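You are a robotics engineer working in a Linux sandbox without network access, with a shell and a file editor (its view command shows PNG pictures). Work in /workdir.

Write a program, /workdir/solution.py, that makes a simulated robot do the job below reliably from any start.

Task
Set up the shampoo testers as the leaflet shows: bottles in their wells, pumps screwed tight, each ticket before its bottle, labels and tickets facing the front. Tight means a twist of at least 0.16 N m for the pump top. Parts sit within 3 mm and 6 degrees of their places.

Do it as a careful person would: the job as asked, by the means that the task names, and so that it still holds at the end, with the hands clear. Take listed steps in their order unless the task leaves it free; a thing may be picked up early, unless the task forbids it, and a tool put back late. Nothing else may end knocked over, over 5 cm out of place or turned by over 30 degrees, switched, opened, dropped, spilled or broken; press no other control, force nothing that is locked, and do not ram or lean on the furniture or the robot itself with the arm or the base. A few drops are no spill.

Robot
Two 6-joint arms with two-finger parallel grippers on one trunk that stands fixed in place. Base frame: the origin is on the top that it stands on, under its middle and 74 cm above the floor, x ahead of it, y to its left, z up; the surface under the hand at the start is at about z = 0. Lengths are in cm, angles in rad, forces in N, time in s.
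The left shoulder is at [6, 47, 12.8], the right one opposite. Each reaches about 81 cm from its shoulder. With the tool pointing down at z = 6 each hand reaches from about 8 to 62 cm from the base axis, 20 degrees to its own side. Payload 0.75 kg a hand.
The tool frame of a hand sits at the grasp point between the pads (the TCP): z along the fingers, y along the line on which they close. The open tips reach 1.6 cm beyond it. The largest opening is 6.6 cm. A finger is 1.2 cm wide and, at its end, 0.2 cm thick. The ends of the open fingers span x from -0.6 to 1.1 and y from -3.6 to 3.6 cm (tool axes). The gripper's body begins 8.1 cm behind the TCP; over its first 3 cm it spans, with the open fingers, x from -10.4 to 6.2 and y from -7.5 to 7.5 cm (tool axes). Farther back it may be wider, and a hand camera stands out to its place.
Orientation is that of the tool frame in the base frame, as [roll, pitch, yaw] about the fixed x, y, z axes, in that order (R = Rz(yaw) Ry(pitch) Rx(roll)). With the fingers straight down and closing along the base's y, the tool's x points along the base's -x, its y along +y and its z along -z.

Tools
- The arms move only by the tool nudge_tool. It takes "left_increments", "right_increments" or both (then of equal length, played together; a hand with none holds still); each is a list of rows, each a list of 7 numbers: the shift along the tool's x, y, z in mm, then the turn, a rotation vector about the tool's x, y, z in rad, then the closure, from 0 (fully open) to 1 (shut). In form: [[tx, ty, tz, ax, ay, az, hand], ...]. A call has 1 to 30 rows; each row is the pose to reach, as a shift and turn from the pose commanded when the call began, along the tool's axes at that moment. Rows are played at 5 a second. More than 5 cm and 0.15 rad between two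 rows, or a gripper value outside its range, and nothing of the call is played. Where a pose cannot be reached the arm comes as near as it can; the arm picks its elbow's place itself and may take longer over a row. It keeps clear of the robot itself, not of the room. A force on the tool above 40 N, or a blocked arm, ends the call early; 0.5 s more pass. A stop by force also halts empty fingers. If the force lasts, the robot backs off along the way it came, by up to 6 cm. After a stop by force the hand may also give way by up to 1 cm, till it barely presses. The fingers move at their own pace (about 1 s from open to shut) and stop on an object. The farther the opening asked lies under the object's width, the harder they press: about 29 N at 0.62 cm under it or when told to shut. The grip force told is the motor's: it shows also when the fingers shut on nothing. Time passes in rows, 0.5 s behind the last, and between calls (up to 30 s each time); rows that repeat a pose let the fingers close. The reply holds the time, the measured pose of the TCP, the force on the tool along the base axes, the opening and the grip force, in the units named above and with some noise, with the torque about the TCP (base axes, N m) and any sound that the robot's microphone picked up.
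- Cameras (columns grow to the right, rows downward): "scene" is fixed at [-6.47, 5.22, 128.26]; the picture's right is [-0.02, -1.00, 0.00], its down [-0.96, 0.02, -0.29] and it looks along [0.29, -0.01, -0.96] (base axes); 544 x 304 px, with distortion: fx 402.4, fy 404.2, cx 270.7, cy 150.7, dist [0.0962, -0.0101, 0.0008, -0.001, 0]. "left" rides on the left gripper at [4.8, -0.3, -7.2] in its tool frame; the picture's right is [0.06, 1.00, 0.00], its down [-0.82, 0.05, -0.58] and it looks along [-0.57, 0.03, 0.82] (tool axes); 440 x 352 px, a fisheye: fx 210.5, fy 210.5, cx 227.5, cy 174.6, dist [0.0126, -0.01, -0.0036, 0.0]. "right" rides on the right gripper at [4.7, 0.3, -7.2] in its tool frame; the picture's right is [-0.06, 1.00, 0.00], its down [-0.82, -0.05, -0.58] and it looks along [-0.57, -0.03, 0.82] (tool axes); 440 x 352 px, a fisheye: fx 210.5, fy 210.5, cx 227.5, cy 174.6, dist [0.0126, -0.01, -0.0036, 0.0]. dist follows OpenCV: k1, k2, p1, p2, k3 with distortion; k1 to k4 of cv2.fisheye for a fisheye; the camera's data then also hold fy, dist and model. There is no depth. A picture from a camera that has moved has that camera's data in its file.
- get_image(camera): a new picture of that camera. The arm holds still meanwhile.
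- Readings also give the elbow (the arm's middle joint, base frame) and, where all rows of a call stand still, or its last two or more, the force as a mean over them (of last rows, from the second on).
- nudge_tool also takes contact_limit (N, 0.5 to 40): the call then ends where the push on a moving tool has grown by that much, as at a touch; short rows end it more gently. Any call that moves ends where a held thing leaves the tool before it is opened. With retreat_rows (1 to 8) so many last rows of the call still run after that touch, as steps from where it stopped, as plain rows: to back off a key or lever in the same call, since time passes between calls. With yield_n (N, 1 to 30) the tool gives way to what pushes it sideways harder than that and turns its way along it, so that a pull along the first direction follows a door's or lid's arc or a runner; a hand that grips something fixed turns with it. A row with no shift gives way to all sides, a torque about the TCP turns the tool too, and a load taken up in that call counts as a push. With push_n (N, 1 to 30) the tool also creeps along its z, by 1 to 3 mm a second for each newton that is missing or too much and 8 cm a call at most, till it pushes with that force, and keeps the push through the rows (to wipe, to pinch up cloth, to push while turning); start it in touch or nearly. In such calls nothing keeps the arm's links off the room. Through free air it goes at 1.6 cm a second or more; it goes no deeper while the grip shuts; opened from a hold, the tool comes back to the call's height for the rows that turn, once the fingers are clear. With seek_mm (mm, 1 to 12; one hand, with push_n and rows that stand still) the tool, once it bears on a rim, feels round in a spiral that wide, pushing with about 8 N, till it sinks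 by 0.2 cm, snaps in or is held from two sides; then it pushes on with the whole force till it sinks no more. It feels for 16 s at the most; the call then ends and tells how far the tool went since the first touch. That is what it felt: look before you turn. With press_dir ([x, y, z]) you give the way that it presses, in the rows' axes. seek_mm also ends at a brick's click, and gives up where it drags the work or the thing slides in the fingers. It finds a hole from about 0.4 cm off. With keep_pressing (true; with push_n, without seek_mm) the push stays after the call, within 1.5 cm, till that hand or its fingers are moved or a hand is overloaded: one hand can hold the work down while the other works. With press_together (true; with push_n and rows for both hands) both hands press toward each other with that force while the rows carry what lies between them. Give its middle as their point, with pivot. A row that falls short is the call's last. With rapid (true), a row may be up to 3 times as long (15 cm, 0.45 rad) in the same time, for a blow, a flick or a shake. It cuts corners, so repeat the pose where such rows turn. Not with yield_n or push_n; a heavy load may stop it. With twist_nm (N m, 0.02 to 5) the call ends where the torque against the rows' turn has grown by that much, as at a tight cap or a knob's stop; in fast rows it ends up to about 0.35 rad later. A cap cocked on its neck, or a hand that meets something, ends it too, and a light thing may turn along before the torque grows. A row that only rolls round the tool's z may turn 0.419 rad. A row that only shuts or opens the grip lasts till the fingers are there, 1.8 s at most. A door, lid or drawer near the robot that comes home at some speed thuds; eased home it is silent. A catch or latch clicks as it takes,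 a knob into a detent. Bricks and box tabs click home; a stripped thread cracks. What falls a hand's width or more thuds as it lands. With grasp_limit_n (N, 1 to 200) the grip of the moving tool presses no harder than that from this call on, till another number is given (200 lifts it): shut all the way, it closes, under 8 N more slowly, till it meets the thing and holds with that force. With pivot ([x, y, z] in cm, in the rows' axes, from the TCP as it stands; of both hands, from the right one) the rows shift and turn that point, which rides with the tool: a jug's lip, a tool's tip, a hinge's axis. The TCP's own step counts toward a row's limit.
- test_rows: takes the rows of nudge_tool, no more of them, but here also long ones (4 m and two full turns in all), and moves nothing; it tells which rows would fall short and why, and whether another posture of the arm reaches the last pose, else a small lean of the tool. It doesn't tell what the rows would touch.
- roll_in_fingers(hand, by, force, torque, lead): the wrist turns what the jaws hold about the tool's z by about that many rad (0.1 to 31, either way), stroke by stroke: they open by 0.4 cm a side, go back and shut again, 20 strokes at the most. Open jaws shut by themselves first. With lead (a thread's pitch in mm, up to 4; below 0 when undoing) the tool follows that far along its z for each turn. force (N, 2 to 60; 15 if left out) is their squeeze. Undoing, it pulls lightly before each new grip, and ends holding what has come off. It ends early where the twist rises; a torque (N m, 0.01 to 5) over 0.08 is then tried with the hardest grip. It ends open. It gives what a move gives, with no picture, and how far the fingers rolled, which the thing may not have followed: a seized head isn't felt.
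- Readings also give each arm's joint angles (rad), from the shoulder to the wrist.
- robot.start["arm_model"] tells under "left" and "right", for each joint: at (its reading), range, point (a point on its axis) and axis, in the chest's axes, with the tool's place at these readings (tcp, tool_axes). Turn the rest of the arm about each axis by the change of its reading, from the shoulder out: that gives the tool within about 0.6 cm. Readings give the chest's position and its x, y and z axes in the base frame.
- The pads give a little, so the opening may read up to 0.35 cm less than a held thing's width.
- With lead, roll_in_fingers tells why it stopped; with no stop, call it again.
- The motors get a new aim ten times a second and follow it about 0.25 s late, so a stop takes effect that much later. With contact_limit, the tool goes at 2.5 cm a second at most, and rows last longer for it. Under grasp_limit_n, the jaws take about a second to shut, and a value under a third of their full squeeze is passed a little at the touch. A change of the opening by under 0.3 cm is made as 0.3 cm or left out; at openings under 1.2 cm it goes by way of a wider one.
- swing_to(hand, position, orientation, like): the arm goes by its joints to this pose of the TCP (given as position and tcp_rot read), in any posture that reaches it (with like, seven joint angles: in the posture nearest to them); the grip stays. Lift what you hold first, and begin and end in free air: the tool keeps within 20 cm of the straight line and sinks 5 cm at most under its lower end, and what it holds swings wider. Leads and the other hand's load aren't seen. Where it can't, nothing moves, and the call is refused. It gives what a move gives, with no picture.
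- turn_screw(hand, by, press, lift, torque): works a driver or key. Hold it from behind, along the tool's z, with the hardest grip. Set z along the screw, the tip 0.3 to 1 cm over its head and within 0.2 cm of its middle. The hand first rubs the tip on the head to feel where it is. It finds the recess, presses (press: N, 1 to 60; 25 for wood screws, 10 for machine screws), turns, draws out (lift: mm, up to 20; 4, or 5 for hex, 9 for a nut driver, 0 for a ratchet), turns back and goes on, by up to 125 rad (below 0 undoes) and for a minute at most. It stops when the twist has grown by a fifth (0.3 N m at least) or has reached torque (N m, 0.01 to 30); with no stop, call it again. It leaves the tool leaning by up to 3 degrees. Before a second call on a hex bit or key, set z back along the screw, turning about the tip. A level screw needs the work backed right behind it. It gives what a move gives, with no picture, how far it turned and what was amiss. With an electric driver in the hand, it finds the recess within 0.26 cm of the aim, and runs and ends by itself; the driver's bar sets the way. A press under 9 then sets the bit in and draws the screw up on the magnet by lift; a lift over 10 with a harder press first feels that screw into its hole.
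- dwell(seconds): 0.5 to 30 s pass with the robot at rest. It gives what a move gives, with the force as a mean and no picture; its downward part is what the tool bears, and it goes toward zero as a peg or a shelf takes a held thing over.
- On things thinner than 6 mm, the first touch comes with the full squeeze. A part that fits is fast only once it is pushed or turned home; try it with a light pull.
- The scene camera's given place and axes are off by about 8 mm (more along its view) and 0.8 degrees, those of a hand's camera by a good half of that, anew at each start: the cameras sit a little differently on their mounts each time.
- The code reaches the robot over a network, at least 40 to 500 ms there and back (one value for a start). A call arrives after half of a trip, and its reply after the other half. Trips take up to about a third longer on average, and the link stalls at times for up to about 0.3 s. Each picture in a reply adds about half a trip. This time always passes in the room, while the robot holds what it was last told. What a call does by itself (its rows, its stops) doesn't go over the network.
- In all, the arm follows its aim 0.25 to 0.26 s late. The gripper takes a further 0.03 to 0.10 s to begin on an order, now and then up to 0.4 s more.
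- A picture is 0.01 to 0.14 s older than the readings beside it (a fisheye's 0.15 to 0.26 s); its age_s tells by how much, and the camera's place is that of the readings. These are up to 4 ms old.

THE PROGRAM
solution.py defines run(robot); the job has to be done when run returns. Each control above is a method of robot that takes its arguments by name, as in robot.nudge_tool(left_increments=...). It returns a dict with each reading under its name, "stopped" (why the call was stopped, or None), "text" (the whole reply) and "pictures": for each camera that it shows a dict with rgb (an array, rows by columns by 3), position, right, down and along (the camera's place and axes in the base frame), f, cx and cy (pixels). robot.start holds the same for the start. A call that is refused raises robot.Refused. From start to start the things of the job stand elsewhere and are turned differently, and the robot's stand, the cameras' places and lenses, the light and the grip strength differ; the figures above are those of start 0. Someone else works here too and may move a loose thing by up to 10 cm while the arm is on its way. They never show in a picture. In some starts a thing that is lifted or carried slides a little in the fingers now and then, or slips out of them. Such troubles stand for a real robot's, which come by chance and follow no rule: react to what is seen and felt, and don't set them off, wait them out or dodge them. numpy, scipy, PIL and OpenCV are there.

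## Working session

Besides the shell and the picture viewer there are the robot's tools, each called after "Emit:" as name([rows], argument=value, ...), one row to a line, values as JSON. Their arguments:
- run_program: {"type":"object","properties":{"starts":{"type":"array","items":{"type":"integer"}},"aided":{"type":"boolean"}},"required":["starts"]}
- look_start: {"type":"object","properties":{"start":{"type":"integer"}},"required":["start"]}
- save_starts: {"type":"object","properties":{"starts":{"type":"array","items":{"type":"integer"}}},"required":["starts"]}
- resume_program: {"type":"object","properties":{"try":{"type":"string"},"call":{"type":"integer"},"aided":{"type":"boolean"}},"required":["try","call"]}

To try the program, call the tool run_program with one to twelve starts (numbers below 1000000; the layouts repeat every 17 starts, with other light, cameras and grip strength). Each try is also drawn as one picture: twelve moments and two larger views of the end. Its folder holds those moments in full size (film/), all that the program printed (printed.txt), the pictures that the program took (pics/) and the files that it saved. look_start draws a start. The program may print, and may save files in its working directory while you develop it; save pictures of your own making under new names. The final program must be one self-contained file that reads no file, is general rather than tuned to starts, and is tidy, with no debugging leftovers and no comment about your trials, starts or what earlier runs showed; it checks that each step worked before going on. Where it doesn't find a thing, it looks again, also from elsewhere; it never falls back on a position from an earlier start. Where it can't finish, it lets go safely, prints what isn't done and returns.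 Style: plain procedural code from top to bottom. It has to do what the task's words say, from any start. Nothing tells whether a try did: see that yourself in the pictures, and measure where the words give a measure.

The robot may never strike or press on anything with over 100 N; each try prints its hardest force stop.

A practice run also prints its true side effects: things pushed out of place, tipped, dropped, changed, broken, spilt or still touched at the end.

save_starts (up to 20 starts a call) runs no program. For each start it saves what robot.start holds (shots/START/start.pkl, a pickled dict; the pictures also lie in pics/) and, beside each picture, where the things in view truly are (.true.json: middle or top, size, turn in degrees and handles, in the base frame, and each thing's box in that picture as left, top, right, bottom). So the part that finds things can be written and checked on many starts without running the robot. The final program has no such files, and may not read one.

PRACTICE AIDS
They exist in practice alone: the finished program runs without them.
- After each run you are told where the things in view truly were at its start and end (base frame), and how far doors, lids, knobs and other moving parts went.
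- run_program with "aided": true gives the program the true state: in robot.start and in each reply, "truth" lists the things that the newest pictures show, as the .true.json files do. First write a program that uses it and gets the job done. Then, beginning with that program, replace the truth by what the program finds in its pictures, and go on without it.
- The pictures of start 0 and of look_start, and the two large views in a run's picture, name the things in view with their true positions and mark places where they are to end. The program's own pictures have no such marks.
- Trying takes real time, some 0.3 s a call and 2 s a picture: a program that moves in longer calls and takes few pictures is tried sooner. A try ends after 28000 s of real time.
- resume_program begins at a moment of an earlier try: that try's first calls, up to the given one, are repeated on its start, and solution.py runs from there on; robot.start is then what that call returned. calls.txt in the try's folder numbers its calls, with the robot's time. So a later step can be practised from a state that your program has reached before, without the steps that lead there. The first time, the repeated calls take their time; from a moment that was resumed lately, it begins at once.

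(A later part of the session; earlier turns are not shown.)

```bash
cd /workdir; cat src/d_belief.py src/e_match.py
```

```text
# ---------------------------------------------------------------- what the robot believes
# Hands, cameras and things form a tree of poses, kept up to date by one Kalman filter. It also
# learns how far the joints' readings and the cameras' mounts are off.

nodes = {}
belief = {}
FIXED = 1e-4


def spread(shift_cm, turn_deg):
    """A covariance from standard deviations, given as one value or one for each axis."""
    return np.diag(np.r_[np.ones(3) * shift_cm, np.ones(3) * rad(turn_deg)] ** 2)


def loose_on_top(name_or_pose, shift_cm, turn_deg):
    """The covariance, in its own frame, of a thing that may slide and turn on a level top."""
    T = place(name_or_pose) if isinstance(name_or_pose, str) else name_or_pose
    A = adjoint(pose(T[:3, :3].T))
    return A @ spread((shift_cm, shift_cm, FIXED), (FIXED, FIXED, turn_deg)) @ A.T


def add_node(name, T, covariance, parent=None, kind=None):
    if name not in nodes:
        first = len(belief['P'])
        belief['P'] = np.pad(belief['P'], (0, 6))
        nodes[name] = dict(slot=slice(first, first + 6))
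    node, P = nodes[name], belief['P']
    node.update(T=T, parent=parent, kind=kind)
    P[node['slot']], P[:, node['slot']] = 0, 0
    P[node['slot'], node['slot']] = covariance


def forget(name):
    if name in nodes:
        nodes[name]['kind'] = None


def things():
    return [name for name, node in nodes.items() if node['kind']]


def true_joints(side):
    node = nodes[side + ' arm']
    return node['read'] + node['offsets']


def place(name):
    """The pose in the base frame."""
    if name is None:
        return np.eye(4)
    node = nodes[name]
    if 'offsets' in node:
        return forward(node['side'], true_joints(node['side']))
    return place(node['parent']) @ node['T']


def relative(name, to):
    return inv(place(to)) @ place(name)


def sensitivity(name):
    """How the pose in the base frame follows each number of the filter."""
    if name is None:
        return np.zeros((6, len(belief['P'])))
    node = nodes[name]
    S = sensitivity(node['parent'])
    if 'offsets' in node:
        _, axes, points = links(node['side'], true_joints(node['side']))
        S[:, node['slot']] = np.c_[np.cross(points, axes), axes].T
    else:
        S[:, node['slot']] = adjoint(place(name))
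    return S


def relative_sensitivity(name, to):
    return inv(adjoint(place(name))) @ (sensitivity(name) - sensitivity(to))


def uncertainty(name, to=None):
    B = relative_sensitivity(name, to)
    return B @ belief['P'] @ B.T + 1e-12 * np.eye(6)


def loosen(name, covariance):
    slot = nodes[name]['slot']
    belief['P'][slot, slot] += covariance


def attach(name, parent, covariance):
    """From now on the thing moves with this parent."""
    node, F = nodes[name], np.eye(len(belief['P']))
    F[node['slot']] = relative_sensitivity(name, parent)
    node.update(T=relative(name, parent), parent=parent)
    belief['P'] = F @ belief['P'] @ F.T
    loosen(name, covariance)


def accept(name, to, T, covariance):
    """Takes in a better pose T of one node in the frame of another, with its covariance."""
    B, before = relative_sensitivity(name, to), uncertainty(name, to)
    gain = belief['P'] @ B.T @ inv(before)
    for _ in range(3):
        change = gain @ pose_step(inv(relative(name, to)) @ T)
        for node in nodes.values():
            if 'offsets' in node:
                node['offsets'] = node['offsets'] + change[node['slot']]
            else:
                node['T'] = node['T'] @ step_pose(change[node['slot']])
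    P = belief['P'] - gain @ (before - covariance) @ gain.T
    belief['P'] = (P + P.T) / 2


HAND_PLAY = spread(0.05, 0.12)


def reading(reply, side):
    R = Rotation.from_euler('xyz', reply[side + '_tcp_rot']).as_matrix()
    return pose(R, reply[side + '_position'])


def take_readings(reply):
    """Notes where the hands are now; a hand's own small play is new after a longer move."""
    belief['reply'] = reply
    for side in MIRROR:
        arm, hand, P = nodes[side + ' arm'], nodes[side], belief['P']
        before = place(side)
        joints = inverse(side, reading(reply, side))
        if np.isnan(joints[0]):
            joints = np.delete(reply[side + '_joint angles'], 2)
        arm.update(read=joints, opening=reply[side + '_opening'])
        distance, angle = apart(before, place(side))
        keep = 0.95 * np.exp(-distance / 8 - angle / 0.4)
        hand['T'] = step_pose(keep * pose_step(hand['T']))
        P[hand['slot']] *= keep
        P[:, hand['slot']] *= keep
        loosen(side, (1 - keep ** 2) * HAND_PLAY)


def camera_pose(picture):
    axes = np.array([picture['right'], picture['down'], picture['along']]).T
    return pose(Rotation.from_matrix(axes).as_matrix(), picture['position'])


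def begin_belief(start):
    nodes.clear()
    belief.update(P=np.zeros((0, 0)), clutter=[], random=np.random.default_rng(0))
    add_node('scene camera', camera_pose(start['pictures']['scene']), spread((.8, .8, 1.5), .8))
    for side in MIRROR:
        add_node(side + ' arm', None, np.diag(rad([.8, .5, .6, 2.2, 1.8, 2.6]) ** 2))
        nodes[side + ' arm'].update(side=side, offsets=np.zeros(6),
                                    read=np.delete(start[side + '_joint angles'], 2))
        add_node(side, np.eye(4), HAND_PLAY, side + ' arm')
        mount = inv(reading(start, side)) @ camera_pose(start['pictures'][side])
        add_node(side + ' camera', mount, spread((.3, .3, .7), .4), side)
    take_readings(start)


# ---------------------------------------------------------------- matching shapes to pictures

def project(view, X):
    """Pixels of points that are given in the camera's frame."""
    x, y, z, k = X[..., 0], X[..., 1], X[..., 2], view['dist']
    if view['model'] == 'fisheye':
        r = np.hypot(x, y) + 1e-9
        t = np.arctan2(r, z)
        s = np.minimum(t, 1.5) ** 2
        scale = t * (1 + s * (k[0] + s * (k[1] + s * (k[2] + s * k[3])))) / r
        u, v = x * scale, y * scale
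    else:
        a, b = x / np.maximum(z, 1e-3), y / np.maximum(z, 1e-3)
        s = np.minimum(a * a + b * b, 2)
        scale = 1 + s * (k[0] + s * (k[1] + s * k[4]))
        u = a * scale + 2 * k[2] * a * b + k[3] * (s + 2 * a * a)
        v = b * scale + k[2] * (s + 2 * b * b) + 2 * k[3] * a * b
    uv = np.stack([view['cx'] + view['f'] * u, view['cy'] + view['fy'] * v], -1)
    return np.clip(uv, -2000, 2000).astype(np.float32)


def pixels(view, points):
    return project(view, apply(inv(view['pose']), points))


def sample(image, uv, how=cv2.INTER_LINEAR):
    if uv.ndim == 2:
        return sample(image, uv[None], how)[0]
    return cv2.remap(image, uv.astype(np.float32), None, how)


def free_pixels(view, camera):
    """Marks the pixels that show neither the lens's rim nor the robot."""
    mask = np.ones(view['rgb'].shape[:2], np.uint8)
    if view['model'] == 'fisheye':
        rows, columns = np.indices(mask.shape)
        mask[np.hypot(columns - view['cx'], rows - view['cy']) > 1.08 * view['f']] = 0
    for side in MIRROR:
        opening = nodes[side + ' arm']['opening']
        if side == camera:
            z = np.linspace(FINGER[0, 0], FINGER[-1, 0], 25)
            width, depth = (np.interp(-z, -FINGER[:, 0], FINGER[:, k]) for k in (1, 2))
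            for sign in (-1, 1):
                corners = np.array([np.c_[s * width, sign * (opening / 2 + t * depth), z]
                                    for s in (-1, 1) for t in (0, 1)])
                uv = pixels(view, apply(place(side), corners)).astype(np.int32)
                for k in range(len(z) - 1):
                    cv2.fillConvexPoly(mask, cv2.convexHull(uv[:, k:k + 2].reshape(-1, 2)), 0)
        else:
            for sphere in arm_spheres(side, true_joints(side), opening):
                X = apply(inv(view['pose']), sphere[:3])
                if X[2] > 3:
                    size = 1.15 * view['f'] * sphere[3] / norm(X)
                    cv2.circle(mask, tuple(project(view, X).astype(int)), int(size + 1), 0, -1)
    return cv2.erode(mask, np.ones((7, 7), np.uint8), borderValue=0)


TOP_SAMPLES = np.array([[x, y, 0] for x in range(4, 54) for y in range(-42, 42)])


def make_view(picture, camera):
    """A picture made ready for matching: the top's colour is scaled to (1, 1, 1)."""
    view = dict(picture, camera=camera, pose=place(camera + ' camera'), reply=belief['reply'])
    view['mask'] = free_pixels(view, camera)
    image = picture['rgb'].astype(np.float32)
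    uv = pixels(view, TOP_SAMPLES)
    seen = sample(image, uv)[sample(view['mask'], uv, cv2.INTER_NEAREST) > 0]
    if len(seen) < 100:
        seen = image[view['mask'] > 0]
    bright = seen[seen.mean(1) >= np.percentile(seen.mean(1), 30)] + 1
    cast = np.median(bright / bright.mean(1, keepdims=True), 0)
    view['image'] = cv2.GaussianBlur(image / cast / np.median(bright.mean(1)), (0, 0), 0.7)
    soft = cv2.GaussianBlur(view['image'], (0, 0), 1.3)
    weight = (view['mask'] / 8 / (soft.mean(2) + .25))[..., None].astype(np.float32)
    view['slopes'] = [cv2.Sobel(soft, -1, *axis) * weight for axis in ((1, 0), (0, 1))]
    return view


def blocked(eye, points, kind, T):
    """Which lines of sight from the eye to the points pass through this thing."""
    form, back = SHAPES[kind], inv(T)
    eye, points = apply(back, eye), apply(back, points)
    rays = unit(points - eye)
    near = np.flatnonzero(norm(np.cross(form['middle'] - eye, rays), axis=1) < form['radius'])
    hit = np.zeros(len(points), bool)
    for planes in form['solids'] if len(near) else []:
        a = planes[:, :3] @ eye - planes[:, 3] + .02
        b = points[near] @ planes[:, :3].T - planes[:, 3] + .02
        t = a / np.where(a == b, 1e-9, a - b)
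        enters = np.where((a > 0) & (b <= 0), t, 0).max(1)
        leaves = np.where((a <= 0) & (b > 0), t, 1).min(1)
        hit[near] |= (enters < leaves) & ~((a > 0) & (b > 0)).any(1)
    return hit


def visible_edges(view, kind, T, others):
    """The samples of the thing's outline and markings that this view should show."""
    form, eye = SHAPES[kind], view['pose'][:3, 3]
    sight = unit(apply(inv(T), eye) - form['point'])
    facing1, facing2 = (sight * form['face1']).sum(1), (sight * form['face2']).sum(1)
    i = np.flatnonzero(np.where(form['marked'], facing1 > .2, facing1 * facing2 < 0))
    if len(i):
        i = i[sample(view['mask'], pixels(view, apply(T, form['point'][i])), cv2.INTER_NEAREST) > 0]
    outline = ~form['marked'][i, None]
    beside = form['point'][i] - outline * (.03 * form['inward'][i] + 40 * sight[i])
    i = i[~blocked(eye, apply(T, beside), kind, T)]
    for other in others:
        i = i[~blocked(eye, apply(T, form['point'][i]), *other)]
    return i


def edge_geometry(view, kind, T, i):
    """Pixels, inward normals, weights and Jacobians (for a step in the thing's frame)."""
    form, A = SHAPES[kind], inv(view['pose']) @ T
    points = form['point'][i]
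    uv = project(view, apply(A, points))
    G = np.stack([project(view, apply(A, points + d)) - uv for d in np.eye(3) / 50], -1) * 50
    tangent = np.einsum('nij,nj->ni', G, form['tangent'][i])
    weight = np.minimum(norm(tangent, axis=1) * form['length'][i], 4) / 4
    normal = unit(tangent)[:, ::-1] * [-1, 1]
    normal *= np.sign(np.einsum('ni,nij,nj->n', normal, G, form['inward'][i]))[:, None]
    pull = np.einsum('ni,nij->nj', normal, G)
    return uv, normal, weight, np.c_[pull, np.cross(points, pull)]


def reversal(kind, T):
    """How much an edge of reversed contrast counts: a raised pump may be seen against a wall."""
    return .7 * (kind in ('pump', 'pump axis', 'nozzle') and T[2, 3] > 7)


def find_edges(view, uv, normal, contrast, reach, reverse):
    """Offsets along the normals to the likeliest edges, and how clear those are (0 to 1)."""
    step = 0.5
    offsets = np.arange(-reach - 1, reach + 1.01, step)
    line = uv[:, None] + normal[:, None] * offsets[:, None]
    sideways = (normal[:, ::-1] * [-1, 1])[:, None]
    profile = sum(sample(view['image'], line + k * sideways) for k in (-1.5, 0, 1.5)) / 3
    value = np.einsum('nsc,nc->ns', profile, contrast)
    slope = (value[:, 2:] - value[:, :-2]) / (2 * step)
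    slope = np.maximum(slope, -reverse * slope)
    peak = ((slope[:, 1:-1] >= slope[:, :-2]) & (slope[:, 1:-1] > slope[:, 2:])
            & (sample(view['mask'], line[:, 2:-2], cv2.INTER_NEAREST) > 0))
    strength = peak * np.maximum(slope[:, 1:-1], 0) / (profile.mean(2)[:, 2:-2] + .25)
    offsets = offsets[2:-2]
    j = (strength / (strength + .06) * np.exp(-.8 * (offsets / reach) ** 2)).argmax(1)
    k = np.arange(len(j))
    a, b, c = slope[k, j], slope[k, j + 1], slope[k, j + 2]
    fraction = np.clip(.5 * (a - c) / np.minimum(a - 2 * b + c, -1e-9), -.5, .5)
    return offsets[j] + step * fraction, strength[k, j] ** 2 / (strength[k, j] ** 2 + .02 ** 2)


def edge_scores(views, kind, T, others, steps):
    """How well the edges fit for each of these steps away from the pose T."""
    form, total = SHAPES[kind], np.zeros(len(steps))
    turns = Rotation.from_rotvec(steps[:, 3:]).as_matrix()
    for view in views:
        i = visible_edges(view, kind, T, others)
        i = i[::1 + len(i) // 160]
        if len(i):
            _, normal, weight, _ = edge_geometry(view, kind, T, i)
            moved = form['point'][i] @ turns.transpose(0, 2, 1) + steps[:, None, :3]
            uv = project(view, apply(inv(view['pose']) @ T, moved))
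            response = sum(np.einsum('snc,nc->sn', sample(view['slopes'][k], uv),
                                     form['contrast'][i] * normal[:, k, None]) for k in (0, 1))
            response = np.maximum(response, -reversal(kind, T) * response) if reversal(kind, T) else response
            total += response / (abs(response) + .04) @ weight
    return total


def search_widely(views, kind, T, covariance, others, tries):
    """The best of many poses drawn from the uncertainty, narrowed down round by round."""
    random = np.random.default_rng(0)
    values, vectors = np.linalg.eigh(covariance)
    root = vectors * np.sqrt(np.maximum(values, 0))
    best = np.zeros((1, 6))
    for scale in (1.2, .6, .35, .2, .1):
        draws = np.repeat(best, tries // len(best), 0)
        draws = np.r_[best, draws + scale * random.normal(size=draws.shape)]
        scores = edge_scores(views, kind, T, others, draws @ root.T)
        scores -= .004 * abs(scores).max() * (draws ** 2).sum(1)
        best = draws[np.argsort(-scores)[:6]]
        tries = max(tries // 2, 180)
    return root @ best[0]


MATCH_FLOOR = spread(0.03, 0.15)


def match(views, kind, T, covariance, others=()):
    """Fits a thing's pose to the views, given a guess and its covariance.

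    Returns the pose, its covariance, the share of the edges that were found and their amount."""
    covariance = covariance + 1e-10 * np.eye(6)
    form, doubt, shown = SHAPES[kind], 0, []
    for view in views:
        i = visible_edges(view, kind, T, others)
        if len(i) >= 8:
            J = edge_geometry(view, kind, T, i)[3]
            doubt = max(doubt, np.sqrt(np.einsum('ni,ij,nj->n', J, covariance, J).mean()))
            shown.append(view)
    nothing = dict(T=T, covariance=covariance, quality=0, amount=0)
    if not shown:
        return nothing
    change = np.zeros(6)
    if doubt > 1.5:
        tries = int(np.clip(200 * doubt, 400, 2400))
        change = search_widely(shown, kind, T, covariance, others, tries)
    for reach in (5, 4, 3, 2, 2) if doubt > 1.5 else (4, 3, 2, 2):
        found = []
        for view in shown:
            guess = T @ step_pose(change)
            i = visible_edges(view, kind, guess, others)
            if len(i):
                uv, normal, weight, J = edge_geometry(view, kind, guess, i)
                found.append((J, weight) + find_edges(view, uv, normal, form['contrast'][i], reach,
                                                      reversal(kind, T)))
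        if not found:
            return nothing
        J, weight, offset, clear = (np.concatenate(column) for column in zip(*found))
        target = offset + J @ change
        for _ in range(4):
            w = weight * clear / (1 + ((target - J @ change) / (reach / 4)) ** 2)
            H = J.T @ (J * w[:, None])
            damp = np.eye(6) - H @ inv(H + inv(MATCH_FLOOR))
            after = inv(inv(covariance) + damp @ H)
            change = after @ damp @ (J.T @ (w * target))
    quality = (weight * clear) @ (abs(target - J @ change) < 1) / weight.sum()
    return dict(T=T @ step_pose(change), covariance=(after + after.T) / 2, quality=quality,
                amount=weight.sum())


def surroundings(but=()):
    return [(nodes[name]['kind'], place(name)) for name in things() if name not in but]


def track(view, name, least=0.5, slack=None):
    """Matches a known thing in a new view and learns from it if it is there. Returns the fit.

    If it fits poorly, it may have moved by as much as the covariance slack allows."""
    camera = view['camera'] + ' camera'
    view['pose'] = place(camera)
    kind, T, others = nodes[name]['kind'], place(name), surroundings([name])
    fit = match([view], kind, T, uncertainty(name, camera), others)
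    if slack is not None and fit['quality'] < .85 and fit['amount'] >= 12:
        moved = match([view], kind, T, uncertainty(name, camera) + slack, others)
        if moved['quality'] > max(fit['quality'] + .08, least):
            loosen(name, slack)
            fit = moved
    fit['good'] = fit['quality'] >= least and fit['amount'] >= 12
    if fit['good']:
        accept(name, camera, inv(view['pose']) @ fit['T'], fit['covariance'])
        view['pose'] = place(camera)
    return fit
```

```bash
cd /workdir; cat src/f_room.py src/g_move.py src/h_plan.py
```

```text
# ---------------------------------------------------------------- free room and paths
# A path is a list of joint vectors. Obstacles are boxes with rounded upright edges.

ROBOT_BOXES = [(shift(*centre), np.array([r, r, height]), r) for centre, r, height in [
    ((0, 0, 0), 4.5, 120), ((0, 0, 0), 5.5, 5), ((6, 47, 0), 11, 2.5), ((6, -47, 0), 11, 2.5),
    ((6, 47, 0), 7, 8), ((6, -47, 0), 7, 8)]]
PARKED = {side: pose(DOWN, (20, -45 * MIRROR[side], 27)) for side in MIRROR}


def room_of(boxes):
    frames, half, rounding = (np.array(column) for column in zip(*boxes))
    half[:, :2] -= rounding[:, None]
    return dict(back=inv(frames)[:, :3], half=half, rounding=rounding)


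def boxes_of(names):
    return [(place(name) @ local, half, r) for name in names
            for local, half, r in SHAPES[nodes[name]['kind']]['boxes']]


def obstacles(side, but=()):
    """All that this arm could meet, but for the named things and what it holds itself."""
    boxes = ROBOT_BOXES + belief['clutter'] + boxes_of(
        name for name in things() if name not in but and nodes[name]['parent'] != side)
    other = OTHER[side]
    arm = arm_spheres(other, inverse(other, PARKED[other]), FULL_OPENING)
    return dict(room_of(boxes), arm=arm[-14:])


def gaps(spheres, room):
    """The distance of each sphere from the nearest box."""
    local = room['back'][:, :, :3] @ spheres[:, :3].T + room['back'][:, :, 3:]
    x, y, z = (abs(local) - room['half'][:, :, None]).transpose(1, 0, 2)
    across = (np.hypot(np.maximum(x, 0), np.maximum(y, 0)) + np.minimum(np.maximum(x, y), 0)
              - room['rounding'][:, None])
    distance = (np.hypot(np.maximum(across, 0), np.maximum(z, 0))
                + np.minimum(np.maximum(across, z), 0))
    return distance.min(0) - spheres[:, 3]


def filling(kind):
    """Spheres that fill a thing."""
    if 'pump' in kind:
        return np.array([[0, 0, z, .2] for z in np.linspace(TUBE_TIP + .2, -2, 8)]
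                        + [[0, 0, -1, .46], [0, 0, .9, 1.55], [0, 0, 2.4, 1.15], [0, -2.6, 2.9, .35]])
    if 'bottle' in kind:
        return np.array([[x, y, z, 1] for x in (-1.16, 1.16) for y in (-1.16, 1.16)
                         for z in (1, 2.7, 4.4, 6, 7.6)] + [[0, 0, 9.4, 1.1]])
    return np.array([[x, 0, z, .15] for x in np.linspace(-2.85, 2.85, 7)
                     for z in np.linspace(.15, 5.05, 6)])


def load_of(side):
    return next((name for name in things() if nodes[name]['parent'] == side), None)


def load_spheres(side):
    """The held thing's spheres in the tool's frame, or None."""
    name = load_of(side)
    if name:
        spheres = filling(nodes[name]['kind'])
        return np.c_[apply(nodes[name]['T'], spheres[:, :3]), spheres[:, 3]]


def clearance(side, q, opening, room, load=None):
    """The least gap round the arm. Fingertips and load may come close to the top."""
    spheres = np.delete(arm_spheres(side, q, opening), -5, 0)
    tips = 2 * len(FINGER_SPHERES)
    spheres[tips:, 3] += 0.4
    low = spheres[:, 2] - spheres[:, 3]
    least = min(5 * low[:tips].min(), low[tips:].min(),
                (norm(spheres[tips:, None, :3] - room['arm'][:, :3], axis=2)
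                 - spheres[tips:, 3:] - room['arm'][:, 3]).min() - 4)
    if load is not None:
        load = np.c_[apply(forward(side, q), load[:, :3]), load[:, 3]]
        least = min(least, (load[:, 2] - load[:, 3]).min() + 1)
        spheres = np.r_[spheres, load]
    return min(gaps(spheres, room).min(), least)


def within_range(path):
    """No joint gets out of its range, or farther out of it than it begins."""
    return min(joint_room(q) for q in path) >= min(0, joint_room(path[0]) - .01)


def path_is_clear(side, path, opening, room, load, margin):
    """The margin is eased at an end of the path that lies nearer than that to something."""
    if not within_range(path):
        return False
    ends = [clearance(side, path[k], opening, room, load) for k in (0, -1)]
    lowest = min(forward(side, path[k])[2, 3] for k in (0, -1)) - .5
    for k in np.random.default_rng(0).permutation(len(path)):
        need = min(margin, ends[0] - .15 + .12 * k, ends[1] - .15 + .12 * (len(path) - 1 - k))
        if (clearance(side, path[k], opening, room, load) < need
                or forward(side, path[k])[2, 3] < min(lowest, 15)):
            return False
    return True


def joint_line(a, b):
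    return list(np.linspace(a, b, 2 + int(abs((b - a) * [1, 1, .8, .5, .5, .3]).max() / .03)))


def straight(side, A, B):
    distance, angle = apart(A, B)
    return [inverse(side, between(A, B, s))
            for s in np.linspace(0, 1, 2 + int(max(distance / 1.2, angle / .08)))]


def is_smooth(path):
    path = np.array(path)
    return not np.isnan(path).any() and abs(np.diff(path, axis=0)).max() < .5


def level_carry(side, A, B, long_way):
    """A path on which the tool turns about the vertical alone, so that a load stays upright."""
    angle = yaw_of(B @ inv(A))
    angle -= long_way * 2 * np.pi * np.sign(angle)
    end = pose(rz(angle) @ A[:3, :3], B[:3, 3])
    count = 2 + int(max(norm(B[:3, 3] - A[:3, 3]) / 1.5, abs(angle) / .08))
    return [inverse(side, pose(between(end, B, s)[:3, :3] @ end[:3, :3].T @ rz(s * angle) @ A[:3, :3],
                               A[:3, 3] + s * (B[:3, 3] - A[:3, 3])))
            for s in np.linspace(0, 1, count)]


def ways_out(side, q):
    """Paths that lead away from a posture: up, up and towards the shoulder, or back and up."""
    T = forward(side, q)
    inward = unit((SHOULDER[side] - T[:3, 3]) * [1, 1, 0])
    paths = [[q]]
    for back, height in ((0, 4), (0, 9), (7, 0), (7, 7), (0, 15), (0, 21)):
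        if back and T[2, 2] < -.97:
            continue
        corner = T @ shift(z=-back)
        for lean in (0, .3, .7, 1.2):
            path = straight(side, T, corner)[:-1] if back else []
            path += straight(side, corner, shift(*height * (lean * inward + [0, 0, 1])) @ corner)
            if is_smooth(path) and within_range(path):
                paths.append(path)
                break
    return paths


def find_path(side, a, b, opening, room, load=None, upright=False, margin=1.5):
    """A clear path between two postures, or None."""
    def crossings(p, q):
        if upright:
            return [level_carry(side, forward(side, p), forward(side, q), way) for way in (0, 1)]
        high = np.r_[(p[0] + q[0]) / 2, -.1, 1.45, 0, 1.5, (p[5] + q[5]) / 2]
        higher = np.r_[(p[0] + q[0]) / 2, -.5, 1.6, 0, 1.2, (p[5] + q[5]) / 2]
        return [joint_line(p, q)] + [joint_line(p, via) + joint_line(via, q)[1:]
                                     for via in (high, higher)]

    pairs = [(up, down[::-1]) for up in ways_out(side, a) for down in ways_out(side, b)]
    pairs.sort(key=lambda pair: len(pair[0]) + len(pair[1]))
    for least in (margin, margin / 2):
        for up, down in pairs:
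            for across in crossings(up[-1], down[0]):
                path = up[:-1] + across + down[1:]
                if is_smooth(path) and path_is_clear(side, path, opening, room, load, least):
                    return path
    return None


# ---------------------------------------------------------------- moving the arms
# The joints are soft: each command is set off by the expected sag and friction, and by a bias
# that is learnt from where the arm comes to rest.

SAG = np.array([0, 3.2, 2.5, 20, 14, 0]) / 1000
FRICTION = np.array([3.5, 11, 8, 2, 2.3, 5.5]) / 1000
hands = {}


def begin_hands(start):
    for side in MIRROR:
        hands[side] = dict(command=reading(start, side), closure=0, way=np.zeros(6),
                           bias=np.zeros(6))


def sag(side, q):
    T, axes, points = links(side, q)
    weights = [((points[1] + points[2]) / 2, .8, 2), (.55 * points[2] + .45 * points[3], .75, 4),
               (points[3] + 7 * T[:3, 2], .75, 6)]
    return SAG * sum(mass * .098 * (np.cross(centre - points, [0, 0, -1]) * axes).sum(1)
                     * (np.arange(6) < joints) for centre, mass, joints in weights)


def command_for(side, q):
    hand = hands[side]
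    return forward(side, q - nodes[side + ' arm']['offsets'] - sag(side, q)
                   + FRICTION * hand['way'] + hand['bias'])


def note(reply):
    take_readings(reply)
    return reply


def send(robot, side, commands, **options):
    """Plays these commanded poses, one row each."""
    hand = hands[side]
    for first in range(0, len(commands), 30):
        steps = [pose_step(inv(hand['command']) @ T) for T in commands[first:first + 30]]
        rows = [[*(10 * step[:3]).tolist(), *step[3:].tolist(), hand['closure']] for step in steps]
        reply = note(robot.nudge_tool(**{side + '_increments': rows}, **options))
        hand['command'] = commands[first:first + 30][-1]
        if reply['stopped']:
            hand.update(command=reading(reply, side), way=np.zeros(6))
            break
    return reply


def timed(side, path, speed):
    """Spreads a path over rows, starting and ending gently. The speed is in cm a row."""
    poses = [forward(side, q) for q in path]
    lengths = [max(distance, 32 * angle, 20 * abs(b - a).max(), 1e-6) for a, b, (distance, angle)
               in zip(path, path[1:], map(apart, poses, poses[1:]))]
    along = np.r_[0, np.cumsum(lengths)]
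    count = int(np.ceil(along[-1] / speed)) + (2 if along[-1] > speed / 2 else 0)
    pace = np.minimum(np.minimum(np.arange(count) + 1, count - np.arange(count)), 3) if count > 4 \
        else np.ones(count)
    marks = np.cumsum(pace) / pace.sum() * along[-1]
    return np.array([np.interp(marks, along, column) for column in np.array(path).T]).T


def play(robot, side, path, speed=3, **options):
    hand, commands, last = hands[side], [], path[0]
    for q in timed(side, path, speed):
        hand['way'] = np.where(abs(q - last) > 3e-4, np.sign(q - last), hand['way'])
        commands.append(command_for(side, q))
        last = q
    while True:
        distance, angle = apart(hand['command'], commands[0])
        if distance < 4.5 and angle < .14:
            break
        commands.insert(0, between(hand['command'], commands[0], .5))
    return send(robot, side, commands + commands[-1:], **options)


def joints_for(side, T):
    return inverse(side, T @ inv(nodes[side]['T']))


def settle(robot, side, T, tolerance=.12, tries=4):
    """Corrects the pose of a hand in free air. Returns how far off it is left."""
    for attempt in range(tries + 1):
        goal, now = joints_for(side, T), true_joints(side)
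        distance, angle = apart(place(side), T)
        error = max(distance, 8 * angle)
        if error < tolerance or attempt == tries or np.isnan(goal[0]):
            return error
        play(robot, side, [now, goal], 1.5)
        hands[side]['bias'] += .5 * np.clip(goal - true_joints(side), -.02, .02)


def get_in_step(robot, side):
    """Makes the commanded pose known again; the hand stays where it is."""
    hand = hands[side]
    hand.update(way=np.zeros(6), bias=np.zeros(6))
    T = hand['command'] = command_for(side, true_joints(side))
    note(robot.swing_to(hand=side, position=T[:3, 3].tolist(),
                        orientation=Rotation.from_matrix(T[:3, :3]).as_euler('xyz').tolist(),
                        like=np.insert(inverse(side, T), 2, 0).tolist()))


def set_opening(robot, side, opening, **options):
    hands[side]['closure'] = float(np.clip(1 - opening / FULL_OPENING, 0, 1))
    return send(robot, side, [hands[side]['command']] * 2, **options)


def slide(robot, side, T, speed=1.5, **options):
    """Moves the hand in a straight line."""
    goal = T @ inv(nodes[side]['T'])
    return play(robot, side, straight(side, forward(side, true_joints(side)), goal), speed, **options)


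def go_to(robot, side, T, upright=False, but=(), speed=3):
    """Moves the hand to a pose on a clear path. Tells whether it got there."""
    goal = joints_for(side, T)
    if joint_room(goal) < 0:
        return False
    path = find_path(side, true_joints(side), goal, nodes[side + ' arm']['opening'],
                     obstacles(side, but), load_spheres(side), upright)
    return path is not None and not play(robot, side, path, speed)['stopped']


def park(robot, side):
    return (apart(place(side), PARKED[side])[0] < 4
            or go_to(robot, side, PARKED[side], speed=4))


def travel(robot, side, T, **options):
    """Only one arm is out at a time."""
    return park(robot, OTHER[side]) and go_to(robot, side, T, **options)


# ---------------------------------------------------------------- planning a move of a thing
# A grasp is the tool's pose in the thing's frame. The ease of a step runs from 0 (impossible)
# to 1 (ample room for the arm and its joints).

APPROACH = 5.5
LIFT = {'bottle': 3.6, 'ticket': 2.8, 'pump': 2}
ENTRY = {'bottle': 3.6, 'ticket': 2.5, 'pump': 9.8}


def family(name):
    return next(word for word in LIFT if word in name)


def make_grasp(T, width, opening, cost, final=True):
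    return dict(T=T, width=width, opening=opening, cost=cost, final=final)


def pump_roll(T):
    """The turn about a pump's axis that brings its x on top."""
    return np.arctan2(T[2, 1], T[2, 0])


def grasps_of(name):
    T, out = place(name), []
    if family(name) == 'bottle':
        for quarter in range(4):
            for tilt in (0, -15, 15, -30, 30, -45, 45, -60, 60):
                G = pose(rz(quarter * np.pi / 2) @ ry(rad(tilt)) @ DOWN, (0, 0, 7.2))
                out += [make_grasp(G, 4.32, opening, (tilt / 60) ** 2 + 6.2 - opening)
                        for opening in (6.2, 5.5)]
    elif family(name) == 'ticket':
        for half in (0, np.pi):
            for tilt in (0, -12, 12, -25, 25, -40, 40):
                G = pose(rz(half) @ ry(rad(tilt)) @ DOWN, (0, 0, TICKET_TOP - 1.1))
                out.append(make_grasp(G @ shift(z=-1.3), .3, 1.7, (tilt / 45) ** 2))
    else:
        for flip in (0, np.pi):
            for tilt in range(40, 141, 10):
                for lean in (0, -12, 12):
                    G = pose(rz(pump_roll(T) + rad(lean)) @ ry(rad(tilt)) @ DOWN @ rz(flip),
                             (0, 0, .8)) @ shift(z=-1 if lean else -.55)
                    cost = ((tilt - 65) / 60) ** 2 + abs(lean) / 15 + .2 * (flip == 0)
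                    out.append(make_grasp(G, 3.1, 4.1 if lean else 4.6, cost, tilt <= 90))
                for lean in (0, -25, 25, -45, 45):
                    for z, width in ((-1.2, .9), (-4, .4), (-6.5, .4)):
                        G = pose(rz(pump_roll(T) + rad(lean)) @ ry(rad(tilt)) @ DOWN @ rz(flip),
                                 (0, 0, z)) @ shift(z=-1)
                        cost = 1 + ((tilt - 90) / 70) ** 2 + abs(lean) / 60 - z / 8
                        out.append(make_grasp(G, width, width + 1.3, cost, False))
    own = room_of(SHAPES[nodes[name]['kind']]['boxes'])
    return sorted((g for g in out if gaps(hand_spheres(g['T'], g['opening']), own).min() > .1),
                  key=lambda g: g['cost'])


def ease(side, poses, opening, room, load=None):
    postures, least = [], 1
    for T in poses:
        postures.append(inverse(side, T))
        least = min(least, (joint_room(postures[-1]) - .03) / .15)
        if least <= 0:
            return 0
    if abs(np.diff(postures, axis=0)).max(initial=0) > 1.2:
        return 0
    for q in postures:
        least = min(least, clearance(side, q, opening, room, load) - .1)
        if least <= 0:
            return 0
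    return least


def ease_at(side, name, grasp, T, height, room, free_room):
    """The ease of reaching a thing at T with open fingers and of moving it above there."""
    at = T @ grasp['T']
    least = ease(side, [at @ shift(z=-back) for back in (0, 1.8, 3.6, APPROACH)], grasp['opening'],
                 room)
    if least:
        load = filling(nodes[name]['kind'])
        load[:, :3] = apply(inv(grasp['T']), load[:, :3])
        least = min(least, ease(side, [shift(z=height * s) @ at for s in (.5, 1)], grasp['width'],
                                room))
        lifted = np.c_[apply(shift(z=height) @ at, load[:, :3]), load[:, 3]]
        least *= gaps(lifted, free_room).min() > .1
    return least


def resting_places(name, room):
    """Poses in which a thing can be put down for a while, the roomier ones first."""
    T = place(name)
    if family(name) == 'ticket':
        slots = [place('rest') @ shift(k * REST_PITCH, 0, REST_FLOOR) for k in (-1, 0, 1)]
        taken = [place(other)[:3, 3] for other in things() if 'ticket' in other and other != name]
        return [S @ pose(rz(half)) for S in slots for half in (0, np.pi)
                if all(norm(p - S[:3, 3]) > 4 for p in taken)]
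    lying = np.eye(4)
    if family(name) == 'pump':
        roll = pump_roll(T)
        nozzle = np.clip(wrap(roll + np.pi / 2), -1.8, 1.8)
        lying = pose(ry(-np.pi / 2) @ rz(np.pi / 2 - nozzle), (0, 0, COLLAR_RADIUS))
    spheres, found = filling(nodes[name]['kind']), []
    for x in range(12, 50, 3):
        for y in range(-36, 40, 3):
            for yaw in rad(np.arange(0, 360, 30)):
                X = flat_pose(x, y, yaw) @ lying
                gap = gaps(np.c_[apply(X, spheres[:, :3]), spheres[:, 3]], room).min()
                if gap > 2.5:
                    found.append((norm(X[:2, 3] - T[:2, 3]) / 15 - min(gap, 6) / 2, X))
    return [X for _, X in sorted(found, key=lambda entry: entry[0])]


def can_carry(side, name, grasp, start, end, room):
    load = filling(nodes[name]['kind'])
    load[:, :3] = apply(inv(grasp['T']), load[:, :3])
    a, b = (inverse(side, T @ grasp['T']) for T in (start, end))
    upright = family(name) == 'bottle' and start[2, 2] > .9
    return find_path(side, a, b, grasp['width'], room, load, upright) is not None


def plan_move(name, goals, banned=()):
    """The next move of a thing: to one of the goals if possible, else to a resting place.

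    Returns the arm, the grasp, the thing's next pose and whether that is a goal; or None."""
    T, kind, grasps = place(name), family(name), grasps_of(name)
    rooms = {side: obstacles(side, [name]) for side in MIRROR}
    start = shift(z=LIFT[kind]) @ T

    def scored(side, grasp, X, height):
        value = ease_at(side, name, grasp, X, height, rooms[side], rooms[side])
        return 2 * (1 - value) ** 2 if value else None

    picks, ends, direct = [], [], []
    for side in MIRROR:
        for grasp in grasps:
            pick = scored(side, grasp, T, LIFT[kind])
            if pick is not None:
                picks.append((grasp['cost'] + pick, side, grasp))
            if grasp['final']:
                costs = [(scored(side, grasp, X, ENTRY[kind]), k) for k, X in enumerate(goals)]
                costs = sorted((grasp['cost'] + cost, k) for cost, k in costs if cost is not None)
                if costs:
                    ends.append((costs[0][0], side, grasp))
                if pick is not None:
                    direct += [(pick + cost, side, grasp, goals[k]) for cost, k in costs[:3]]
    picks, ends, direct = (sorted(entries, key=lambda entry: entry[0])
                           for entries in (picks, ends, direct))
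    best = None
    for cost, side, grasp, X in direct[:12]:
        if can_carry(side, name, grasp, start, shift(z=ENTRY[kind]) @ X, rooms[side]):
            best = dict(cost=cost, side=side, grasp=grasp, to=X, final=True)
            break
    if best and best['cost'] < 1.6 or not picks:
        return best
    detours = []
    for X in resting_places(name, rooms['left']):
        first = next(((cost + put, side, grasp) for cost, side, grasp in picks[:10]
                      for put in [scored(side, grasp, X, LIFT[kind])] if put is not None), None)
        second = first and next((cost + pick for cost, side, grasp in ends[:24]
                                 for pick in [scored(side, grasp, X, LIFT[kind])]
                                 if pick is not None), 5)
        if first:
            detours.append((1 + first[0] + second, first[1], first[2], X))
            if sum(entry[0] < picks[0][0] + 4 for entry in detours) >= 25:
                break
    for cost, side, grasp, X in sorted(detours, key=lambda entry: entry[0])[:12]:
        if best and best['cost'] < cost:
            break
        if can_carry(side, name, grasp, start, shift(z=LIFT[kind]) @ X, rooms[side]):
            return dict(cost=cost, side=side, grasp=grasp, to=X, final=False)
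    return best
```

```bash
cd /workdir; cat src/i_find.py src/j_things.py
```

```text
# ---------------------------------------------------------------- finding things on the top
# The views vote on the colour at each point of a level grid. Where the votes form a thing's
# cross-section, its shape is matched to the pictures.

CELL = 0.5
TINTS = {'fig': .26 * unit(HUES['fig']), 'olive': .28 * unit(HUES['olive']),
         'almond': .48 * unit(HUES['almond']), 'wood': .25 * unit(HUES['almond'])}
TOP_TINT = np.array([-.06, 0, .06])
GRID = np.stack(np.meshgrid(np.arange(-4, 70, CELL), np.arange(-48, 66, CELL), indexing='ij'), -1)


def ramp(value, low, high):
    return np.clip((value - low) / (high - low), 0, 1).astype(np.float32)


def likeness(view, colour):
    """For each pixel, how much it looks like this colour (0 to 1)."""
    if colour not in view:
        light = view['image'].mean(2)
        tint = view['image'] / (light[..., None] + .08)
        tint -= tint.mean(2, keepdims=True)
        if colour == 'dark':
            view[colour] = ramp(light, .75, .55) * ramp(norm(tint, axis=2), .3, .15)
        elif colour == 'white':
            view[colour] = (ramp(tint[..., 0] - tint[..., 2], .03, .1) * ramp(light, .5, .8)
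                            * ramp(norm(tint, axis=2), .3, .2))
        elif colour == 'odd':
            view[colour] = np.maximum(ramp(abs(light - .95), .35, .5), ramp(norm(tint, axis=2), .05, .09))
        else:
            along = (tint + TOP_TINT) @ unit(TINTS[colour])
            view[colour] = (ramp(along / norm(TINTS[colour]), .4, .9)
                            * ramp(along / (norm(tint + TOP_TINT, axis=2) + 1e-6), .72, .87))
    return view[colour]


def unexplained(view, known):
    """Marks the free pixels that show none of the known things."""
    mask = view['mask'].copy()
    for kind, T in known:
        for local, half, _ in SHAPES[kind]['boxes']:
            points = np.stack(np.meshgrid(*[np.linspace(-h, h, 2 + int(h)) for h in half]), -1)
            X = apply(inv(view['pose']) @ T @ local, points.reshape(-1, 3))
            X = X[X[:, 2] > .2 * norm(X, axis=1)]
            if len(X):
                cv2.fillConvexPoly(mask, cv2.convexHull(project(view, X).astype(np.int32)), 0)
    return cv2.erode(mask, np.ones((3, 3), np.uint8))


def votes(views, masks, colour, height):
    """The mean likeness over the grid at this height, with more weight on the nearer views."""
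    points, total, weights = np.dstack([GRID, np.full(GRID.shape[:2], height)]), 0, .05
    for view, mask in zip(views, masks):
        uv = pixels(view, points)
        weight = (sample(mask, uv, cv2.INTER_NEAREST)
                  * view['f'] / 6 / np.maximum(norm(points - view['pose'][:3, 3], axis=-1), 25))
        total, weights = total + weight * sample(likeness(view, colour), uv), weights + weight
    return (total / weights).astype(np.float32)


def peaks(scores, poses, shifts, count):
    """The best distinct poses. The scores are indexed by pose and by the two axes of shifts."""
    found = []
    similar = np.array([[apart(A, B)[1] < .6 for A in poses] for B in poses])
    while len(found) < count and scores.max() > 0:
        k, i, j = np.unravel_index(scores.argmax(), scores.shape)
        found.append(shift(*shifts[i, j]) @ poses[k])
        scores[similar[k]] *= norm(shifts - shifts[i, j], axis=2) > 3.5
    return found


def by_colour(views, kind, colour, poses, heights, count, allowed=True, known=()):
    """The likeliest places of a thing on the grid, tried in each of the poses."""
    reach = CELL * np.ceil(norm(SHAPES[kind]['point'], axis=1).max() / CELL + 4)
    offsets = np.arange(-reach, reach + CELL / 2, CELL)
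    patch = np.stack(np.meshgrid(offsets, offsets, indexing='ij'), -1).reshape(-1, 2)
    masks = [unexplained(view, known) for view in views]
    layers, scores = [votes(views, masks, colour, z) for z in heights], []
    for T in poses:
        room = room_of([(T @ local, half, r) for local, half, r in SHAPES[kind]['boxes']])
        gap = np.array([gaps(np.c_[patch, np.tile([z, 0], (len(patch), 1))], room) for z in heights])
        inside, round_it = ramp(gap, .3, -.1), (gap > .6) & (gap < 1.9)
        kernels = inside / inside.sum() - round_it / round_it.sum()
        scores.append(sum(cv2.filter2D(layer, -1, kernel.reshape(len(offsets), -1),
                                       borderType=cv2.BORDER_CONSTANT)
                          for layer, kernel in zip(layers, kernels)))
    return peaks(np.array(scores) * allowed - .12, poses, GRID, count)


def by_edges(views, kind, poses, reach, count, step=CELL):
    """The likeliest places of a thing within reach (along x and y) of any of the poses."""
    shifts = np.stack(np.meshgrid(*[np.arange(-r, r + .1, step) for r in reach], indexing='ij'), -1)
    moves = np.c_[shifts.reshape(-1, 2), np.zeros(shifts[..., 0].size)]
    scores = [edge_scores(views, kind, T, (), np.c_[moves @ T[:3, :3], 0 * moves]) for T in poses]
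    return peaks(np.reshape(scores, (len(poses), *shifts.shape[:2])), poses, shifts, count)


def turned(T, step_deg, span_deg=360):
    return [pose(rz(yaw)) @ T for yaw in rad(np.arange(0, span_deg, step_deg))]


def shown(view, kind, T, others=()):
    """How much of a thing's edges a view should show."""
    i = visible_edges(view, kind, T, others)
    return edge_geometry(view, kind, T, i)[2].sum() if len(i) else 0


def face_colour(views, colour, T, points, others):
    """The mean likeness at points on a face that looks along -y, and how well it was seen."""
    points, total, weights = apply(T, points), 0, 0
    for view in views:
        eye, uv = view['pose'][:3, 3], pixels(view, points)
        weight = (ramp(unit(points - eye) @ T[:3, 1], .2, .55) * view['f'] / 6
                  / norm(points - eye, axis=1) * sample(view['mask'], uv, cv2.INTER_NEAREST))
        for other in others:
            weight *= ~blocked(eye, points, *other)
        total += (weight * sample(likeness(view, colour), uv)).mean()
        weights += weight.mean()
    return total / (weights + 1e-6), weights


def patch_of(x, y, z):
    """Points that cover a range of x and of z."""
    return np.array([[a, y, b] for a in np.linspace(*x, 5) for b in np.linspace(*z, 5)])


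# ---------------------------------------------------------------- the things of the job

LEVEL = np.eye(4)
LYING_PUMP = pose(ry(np.pi / 2), (0, 0, COLLAR_RADIUS))
LYING_BOTTLE = pose(ry(np.pi / 2), (0, 0, 2.16))
LYING_TICKET = pose(rx(np.pi / 2), (0, 0, .15))
LEAFLET_BOTTLES = [(-3.1, 21.7), (.3, 21), (3.7, 20.2)]
PUMPS = ['pump 1', 'pump 2', 'pump 3']
WORK_AREA = (GRID[..., 0] > 2) & (GRID[..., 0] < 64) & (GRID[..., 1] < 54)


def is_known(name):
    return name in nodes and nodes[name]['kind'] is not None


def area_round(point, radius):
    return norm(GRID - point[:2], axis=2) < radius


def learn_from(views, name):
    """Tracks a thing through earlier views, the fullest first, to refine it and the cameras."""
    now, kind, good = belief['reply'], nodes[name]['kind'], 0
    for view in sorted(views, key=lambda v: -shown(v, kind, place(name))):
        take_readings(view['reply'])
        good += track(view, name, .6)['good']
    for view in views:
        take_readings(view['reply'])
        view['pose'] = place(view['camera'] + ' camera')
    take_readings(now)
    return good


def best_fit(views, kind, guesses, covariance_of):
    fits = [match(views, kind, T, covariance_of(T), surroundings()) for T in guesses]
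    return max((fit for fit in fits if fit['amount'] > 15), key=lambda fit: fit['quality'],
               default=dict(quality=0))


def find_stand(views):
    """The stand comes first: it tells how the cameras really sit."""
    for T in by_colour(views, 'stand', 'dark', turned(LEVEL, 5, 180), [STAND_TOP - .1], 1,
                       GRID[..., 0] > 14):
        fullest, scores = sorted(views, key=lambda view: -shown(view, 'stand', T))[:4], []
        for X in turned(LEVEL, 180):
            add_node('stand', T @ X, loose_on_top(T, 2, 4), None, 'stand')
            scores.append(np.mean([
                match([view], 'stand', T @ X, uncertainty('stand', view['camera'] + ' camera'))['quality']
                for view in fullest]))
        add_node('stand', T @ pose(rz(np.pi * np.argmax(scores))), loose_on_top(T, 2, 4), None, 'stand')
        if max(scores) < .65 or learn_from(views, 'stand') < 2:
            forget('stand')


def find_fixture(views, name, area=WORK_AREA):
    if name == 'leaflet':
        guesses = by_edges(views, name, [flat_pose(60, 8, rad(yaw)) for yaw in range(-110, -69, 4)],
                           (14, 30), 4, 1)
    else:
        colour, heights = {'rest': ('wood', [1, 2]), 'holder': ('white', [.3, 9.6])}[name]
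        guesses = by_colour(views, name, colour, turned(LEVEL, 5, 180), heights, 3, area)
    fit = best_fit(views, name, guesses, lambda T: loose_on_top(T, 1, 4))
    if fit['quality'] > .37:
        add_node(name, fit['T'], loose_on_top(fit['T'], .3, 1), None, name)


def read_leaflet(views):
    """The hues from left to right, as seen from the stand's front; None if they are unclear."""
    face = place('leaflet') @ LEAFLET_FACE @ inv(front_face(0))
    seen = [{hue: face_colour(views, hue, face, patch_of((x - .5, x + .8), 0, (z - 1, z + 1.4)), ())[0]
             for hue in HUES} for x, z in LEAFLET_BOTTLES]
    scores = {order: sum(colours[hue] for colours, hue in zip(seen, order))
              for order in permutations(HUES)}
    first, second = sorted(scores, key=scores.get, reverse=True)[:2]
    belief['lf'] = scores[first], scores[second]
    if scores[first] > .5 and scores[first] > scores[second] + .15:
        return first


def find_bottle(views, hue, area=WORK_AREA):
    body = hue + ' body'
    guesses = (by_colour(views, body, hue, turned(LEVEL, 15, 90), [2, 5, 8], 2, area)
               + by_colour(views, body, hue, turned(LYING_BOTTLE, 10), [1, 3], 2, area))
    fit = best_fit(views, body, guesses, lambda T: loose_on_top(T, .8, 12))
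    if fit['quality'] > .5:
        add_node(hue + ' bottle', fit['T'], loose_on_top(fit['T'], .25, 3), None, body)


def rest_slots():
    return [place('rest') @ shift(k * REST_PITCH, 0, REST_FLOOR) for k in (-1, 0, 1)]


def find_ticket(views, hue):
    card, face = hue + ' card', patch_of((-2.7, 2.7), -.16, (2.1, 4.9))
    colours = [max(face_colour(views, hue, T @ X, face, surroundings())[0] for X in turned(LEVEL, 180))
               for T in rest_slots()]
    belief['tc'] = colours
    fit = best_fit(views, card, [rest_slots()[np.argmax(colours)]],
                   lambda T: spread((.3, .2, .1), (5, .5, 2)))
    if fit['quality'] > .4:
        add_node(hue + ' ticket', inv(place('rest')) @ fit['T'],
                 spread((.2, .1, .05), (3, .5, 1.5)), 'rest', card)


def find_pumps(views, names, area=WORK_AREA):
    """Pumps are white: on the top they show by their colour, on the holder by their edges."""
    guesses = by_colour(views, 'pump axis', 'white', turned(LYING_PUMP, 10), [1.5], 9 * len(names),
                        area, surroundings())
    if is_known('holder'):
        H = place('holder')
        guesses += by_edges(views, 'pump axis', [shift(*H[:2, 3], .4) @ T for T in turned(LYING_PUMP, 15)],
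                            abs(H[:2, :2]) @ [5, 12], 8)
    fits = [match(views, 'pump axis', T, spread(.5, (7, 7, FIXED)), surroundings()) for T in guesses]
    names = list(names)
    for fit in sorted(fits, key=lambda fit: -fit['quality'] * min(fit['amount'] / 100, 1)):
        collar = apply(fit['T'], [0, 0, .9])
        free = gaps(np.array([[*collar, 0]]), room_of(boxes_of(things()))).min() > 1
        if names and free and fit['quality'] > .45 and 1 < collar[2] < 4:
            add_node(names.pop(0), fit['T'], spread(.3, (3, 3, FIXED)), None, 'pump axis')
            belief.setdefault('pq', []).append(fit['quality'])


def turn_node(name, angle, kind):
    """Turns a thing's own frame about its z, once its front is known."""
    node, F = nodes[name], np.eye(len(belief['P']))
    F[node['slot'], node['slot']] = adjoint(pose(rz(-angle)))
    belief['P'] = F @ belief['P'] @ F.T
    node.update(T=node['T'] @ pose(rz(angle)), kind=kind)


def find_label(views, name):
    """The label is on the side that least shows the thing's hue. Tells whether that is clear."""
    hue, plain = name.split()[0], []
    sides, label = ((4, patch_of((-1, 1), -2.17, (4.6, 7.8))) if 'bottle' in name
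                    else (2, patch_of((-2, 2), -.16, (2.8, 4.2))))
    for X in turned(LEVEL, 360 / sides):
        colour, weight = face_colour(views, hue, place(name) @ X, label, surroundings([name]))
        plain.append((colour * weight + .06) / (weight + .15))
    first, second = sorted(plain)[:2]
    belief['plain'] = plain
    if second - first > .27 and first < .42:
        turn_node(name, np.argmin(plain) * 2 * np.pi / sides, name)
        return True
    return False


def find_nozzle(views, name):
    """Tries the pump's nozzle all round its axis. Tells whether one way fits clearly best."""
    rolls, T = rad(np.arange(0, 360, 15)), place(name)
    fits = [match(views, 'nozzle', T @ pose(rz(roll)), spread(.06, (.5, .5, 6)),
                  surroundings([name]) + [('pump axis', T)]) for roll in rolls]
    scores = np.array([fit['quality'] * fit['amount'] / (fit['amount'] + 8) for fit in fits])
    best = scores.argmax()
    belief['nz'] = (scores[best], scores[abs(wrap(rolls - rolls[best])) > .7].max())
    if scores[best] > max(.45, .1 + scores[abs(wrap(rolls - rolls[best])) > .7].max()):
        turn_node(name, yaw_of(inv(T) @ fits[best]['T']), 'pump')
        loosen(name, spread(FIXED, (FIXED, FIXED, 6)))
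        return True
    return False


def map_clutter(views):
    """Whatever else stands on the top counts as a box as high as a bottle."""
    known = surroundings()
    odd = votes(views, [unexplained(view, known) for view in views], 'odd', 1) > .6
    cells = np.c_[GRID.reshape(-1, 2), np.tile([1.5, 0], (odd.size, 1))]
    odd &= (gaps(cells, room_of(boxes_of(things()) + ROBOT_BOXES)) > 3).reshape(odd.shape)
    odd &= (GRID[..., 0] > 4) & ~area_round(SHOULDER['left'], 19) & ~area_round(SHOULDER['right'], 19)
    odd = cv2.morphologyEx(np.uint8(odd), cv2.MORPH_OPEN, np.ones((5, 5), np.uint8))
    belief['clutter'] = []
    for outline in cv2.findContours(odd, cv2.RETR_EXTERNAL, cv2.CHAIN_APPROX_NONE)[0]:
        corners = GRID[outline[:, 0, 1], outline[:, 0, 0]]
        low, high = corners.min(0), corners.max(0)
        belief['clutter'].append((shift(*(low + high) / 2), np.r_[(high - low) / 2 + .5, 11.5], 0))
```

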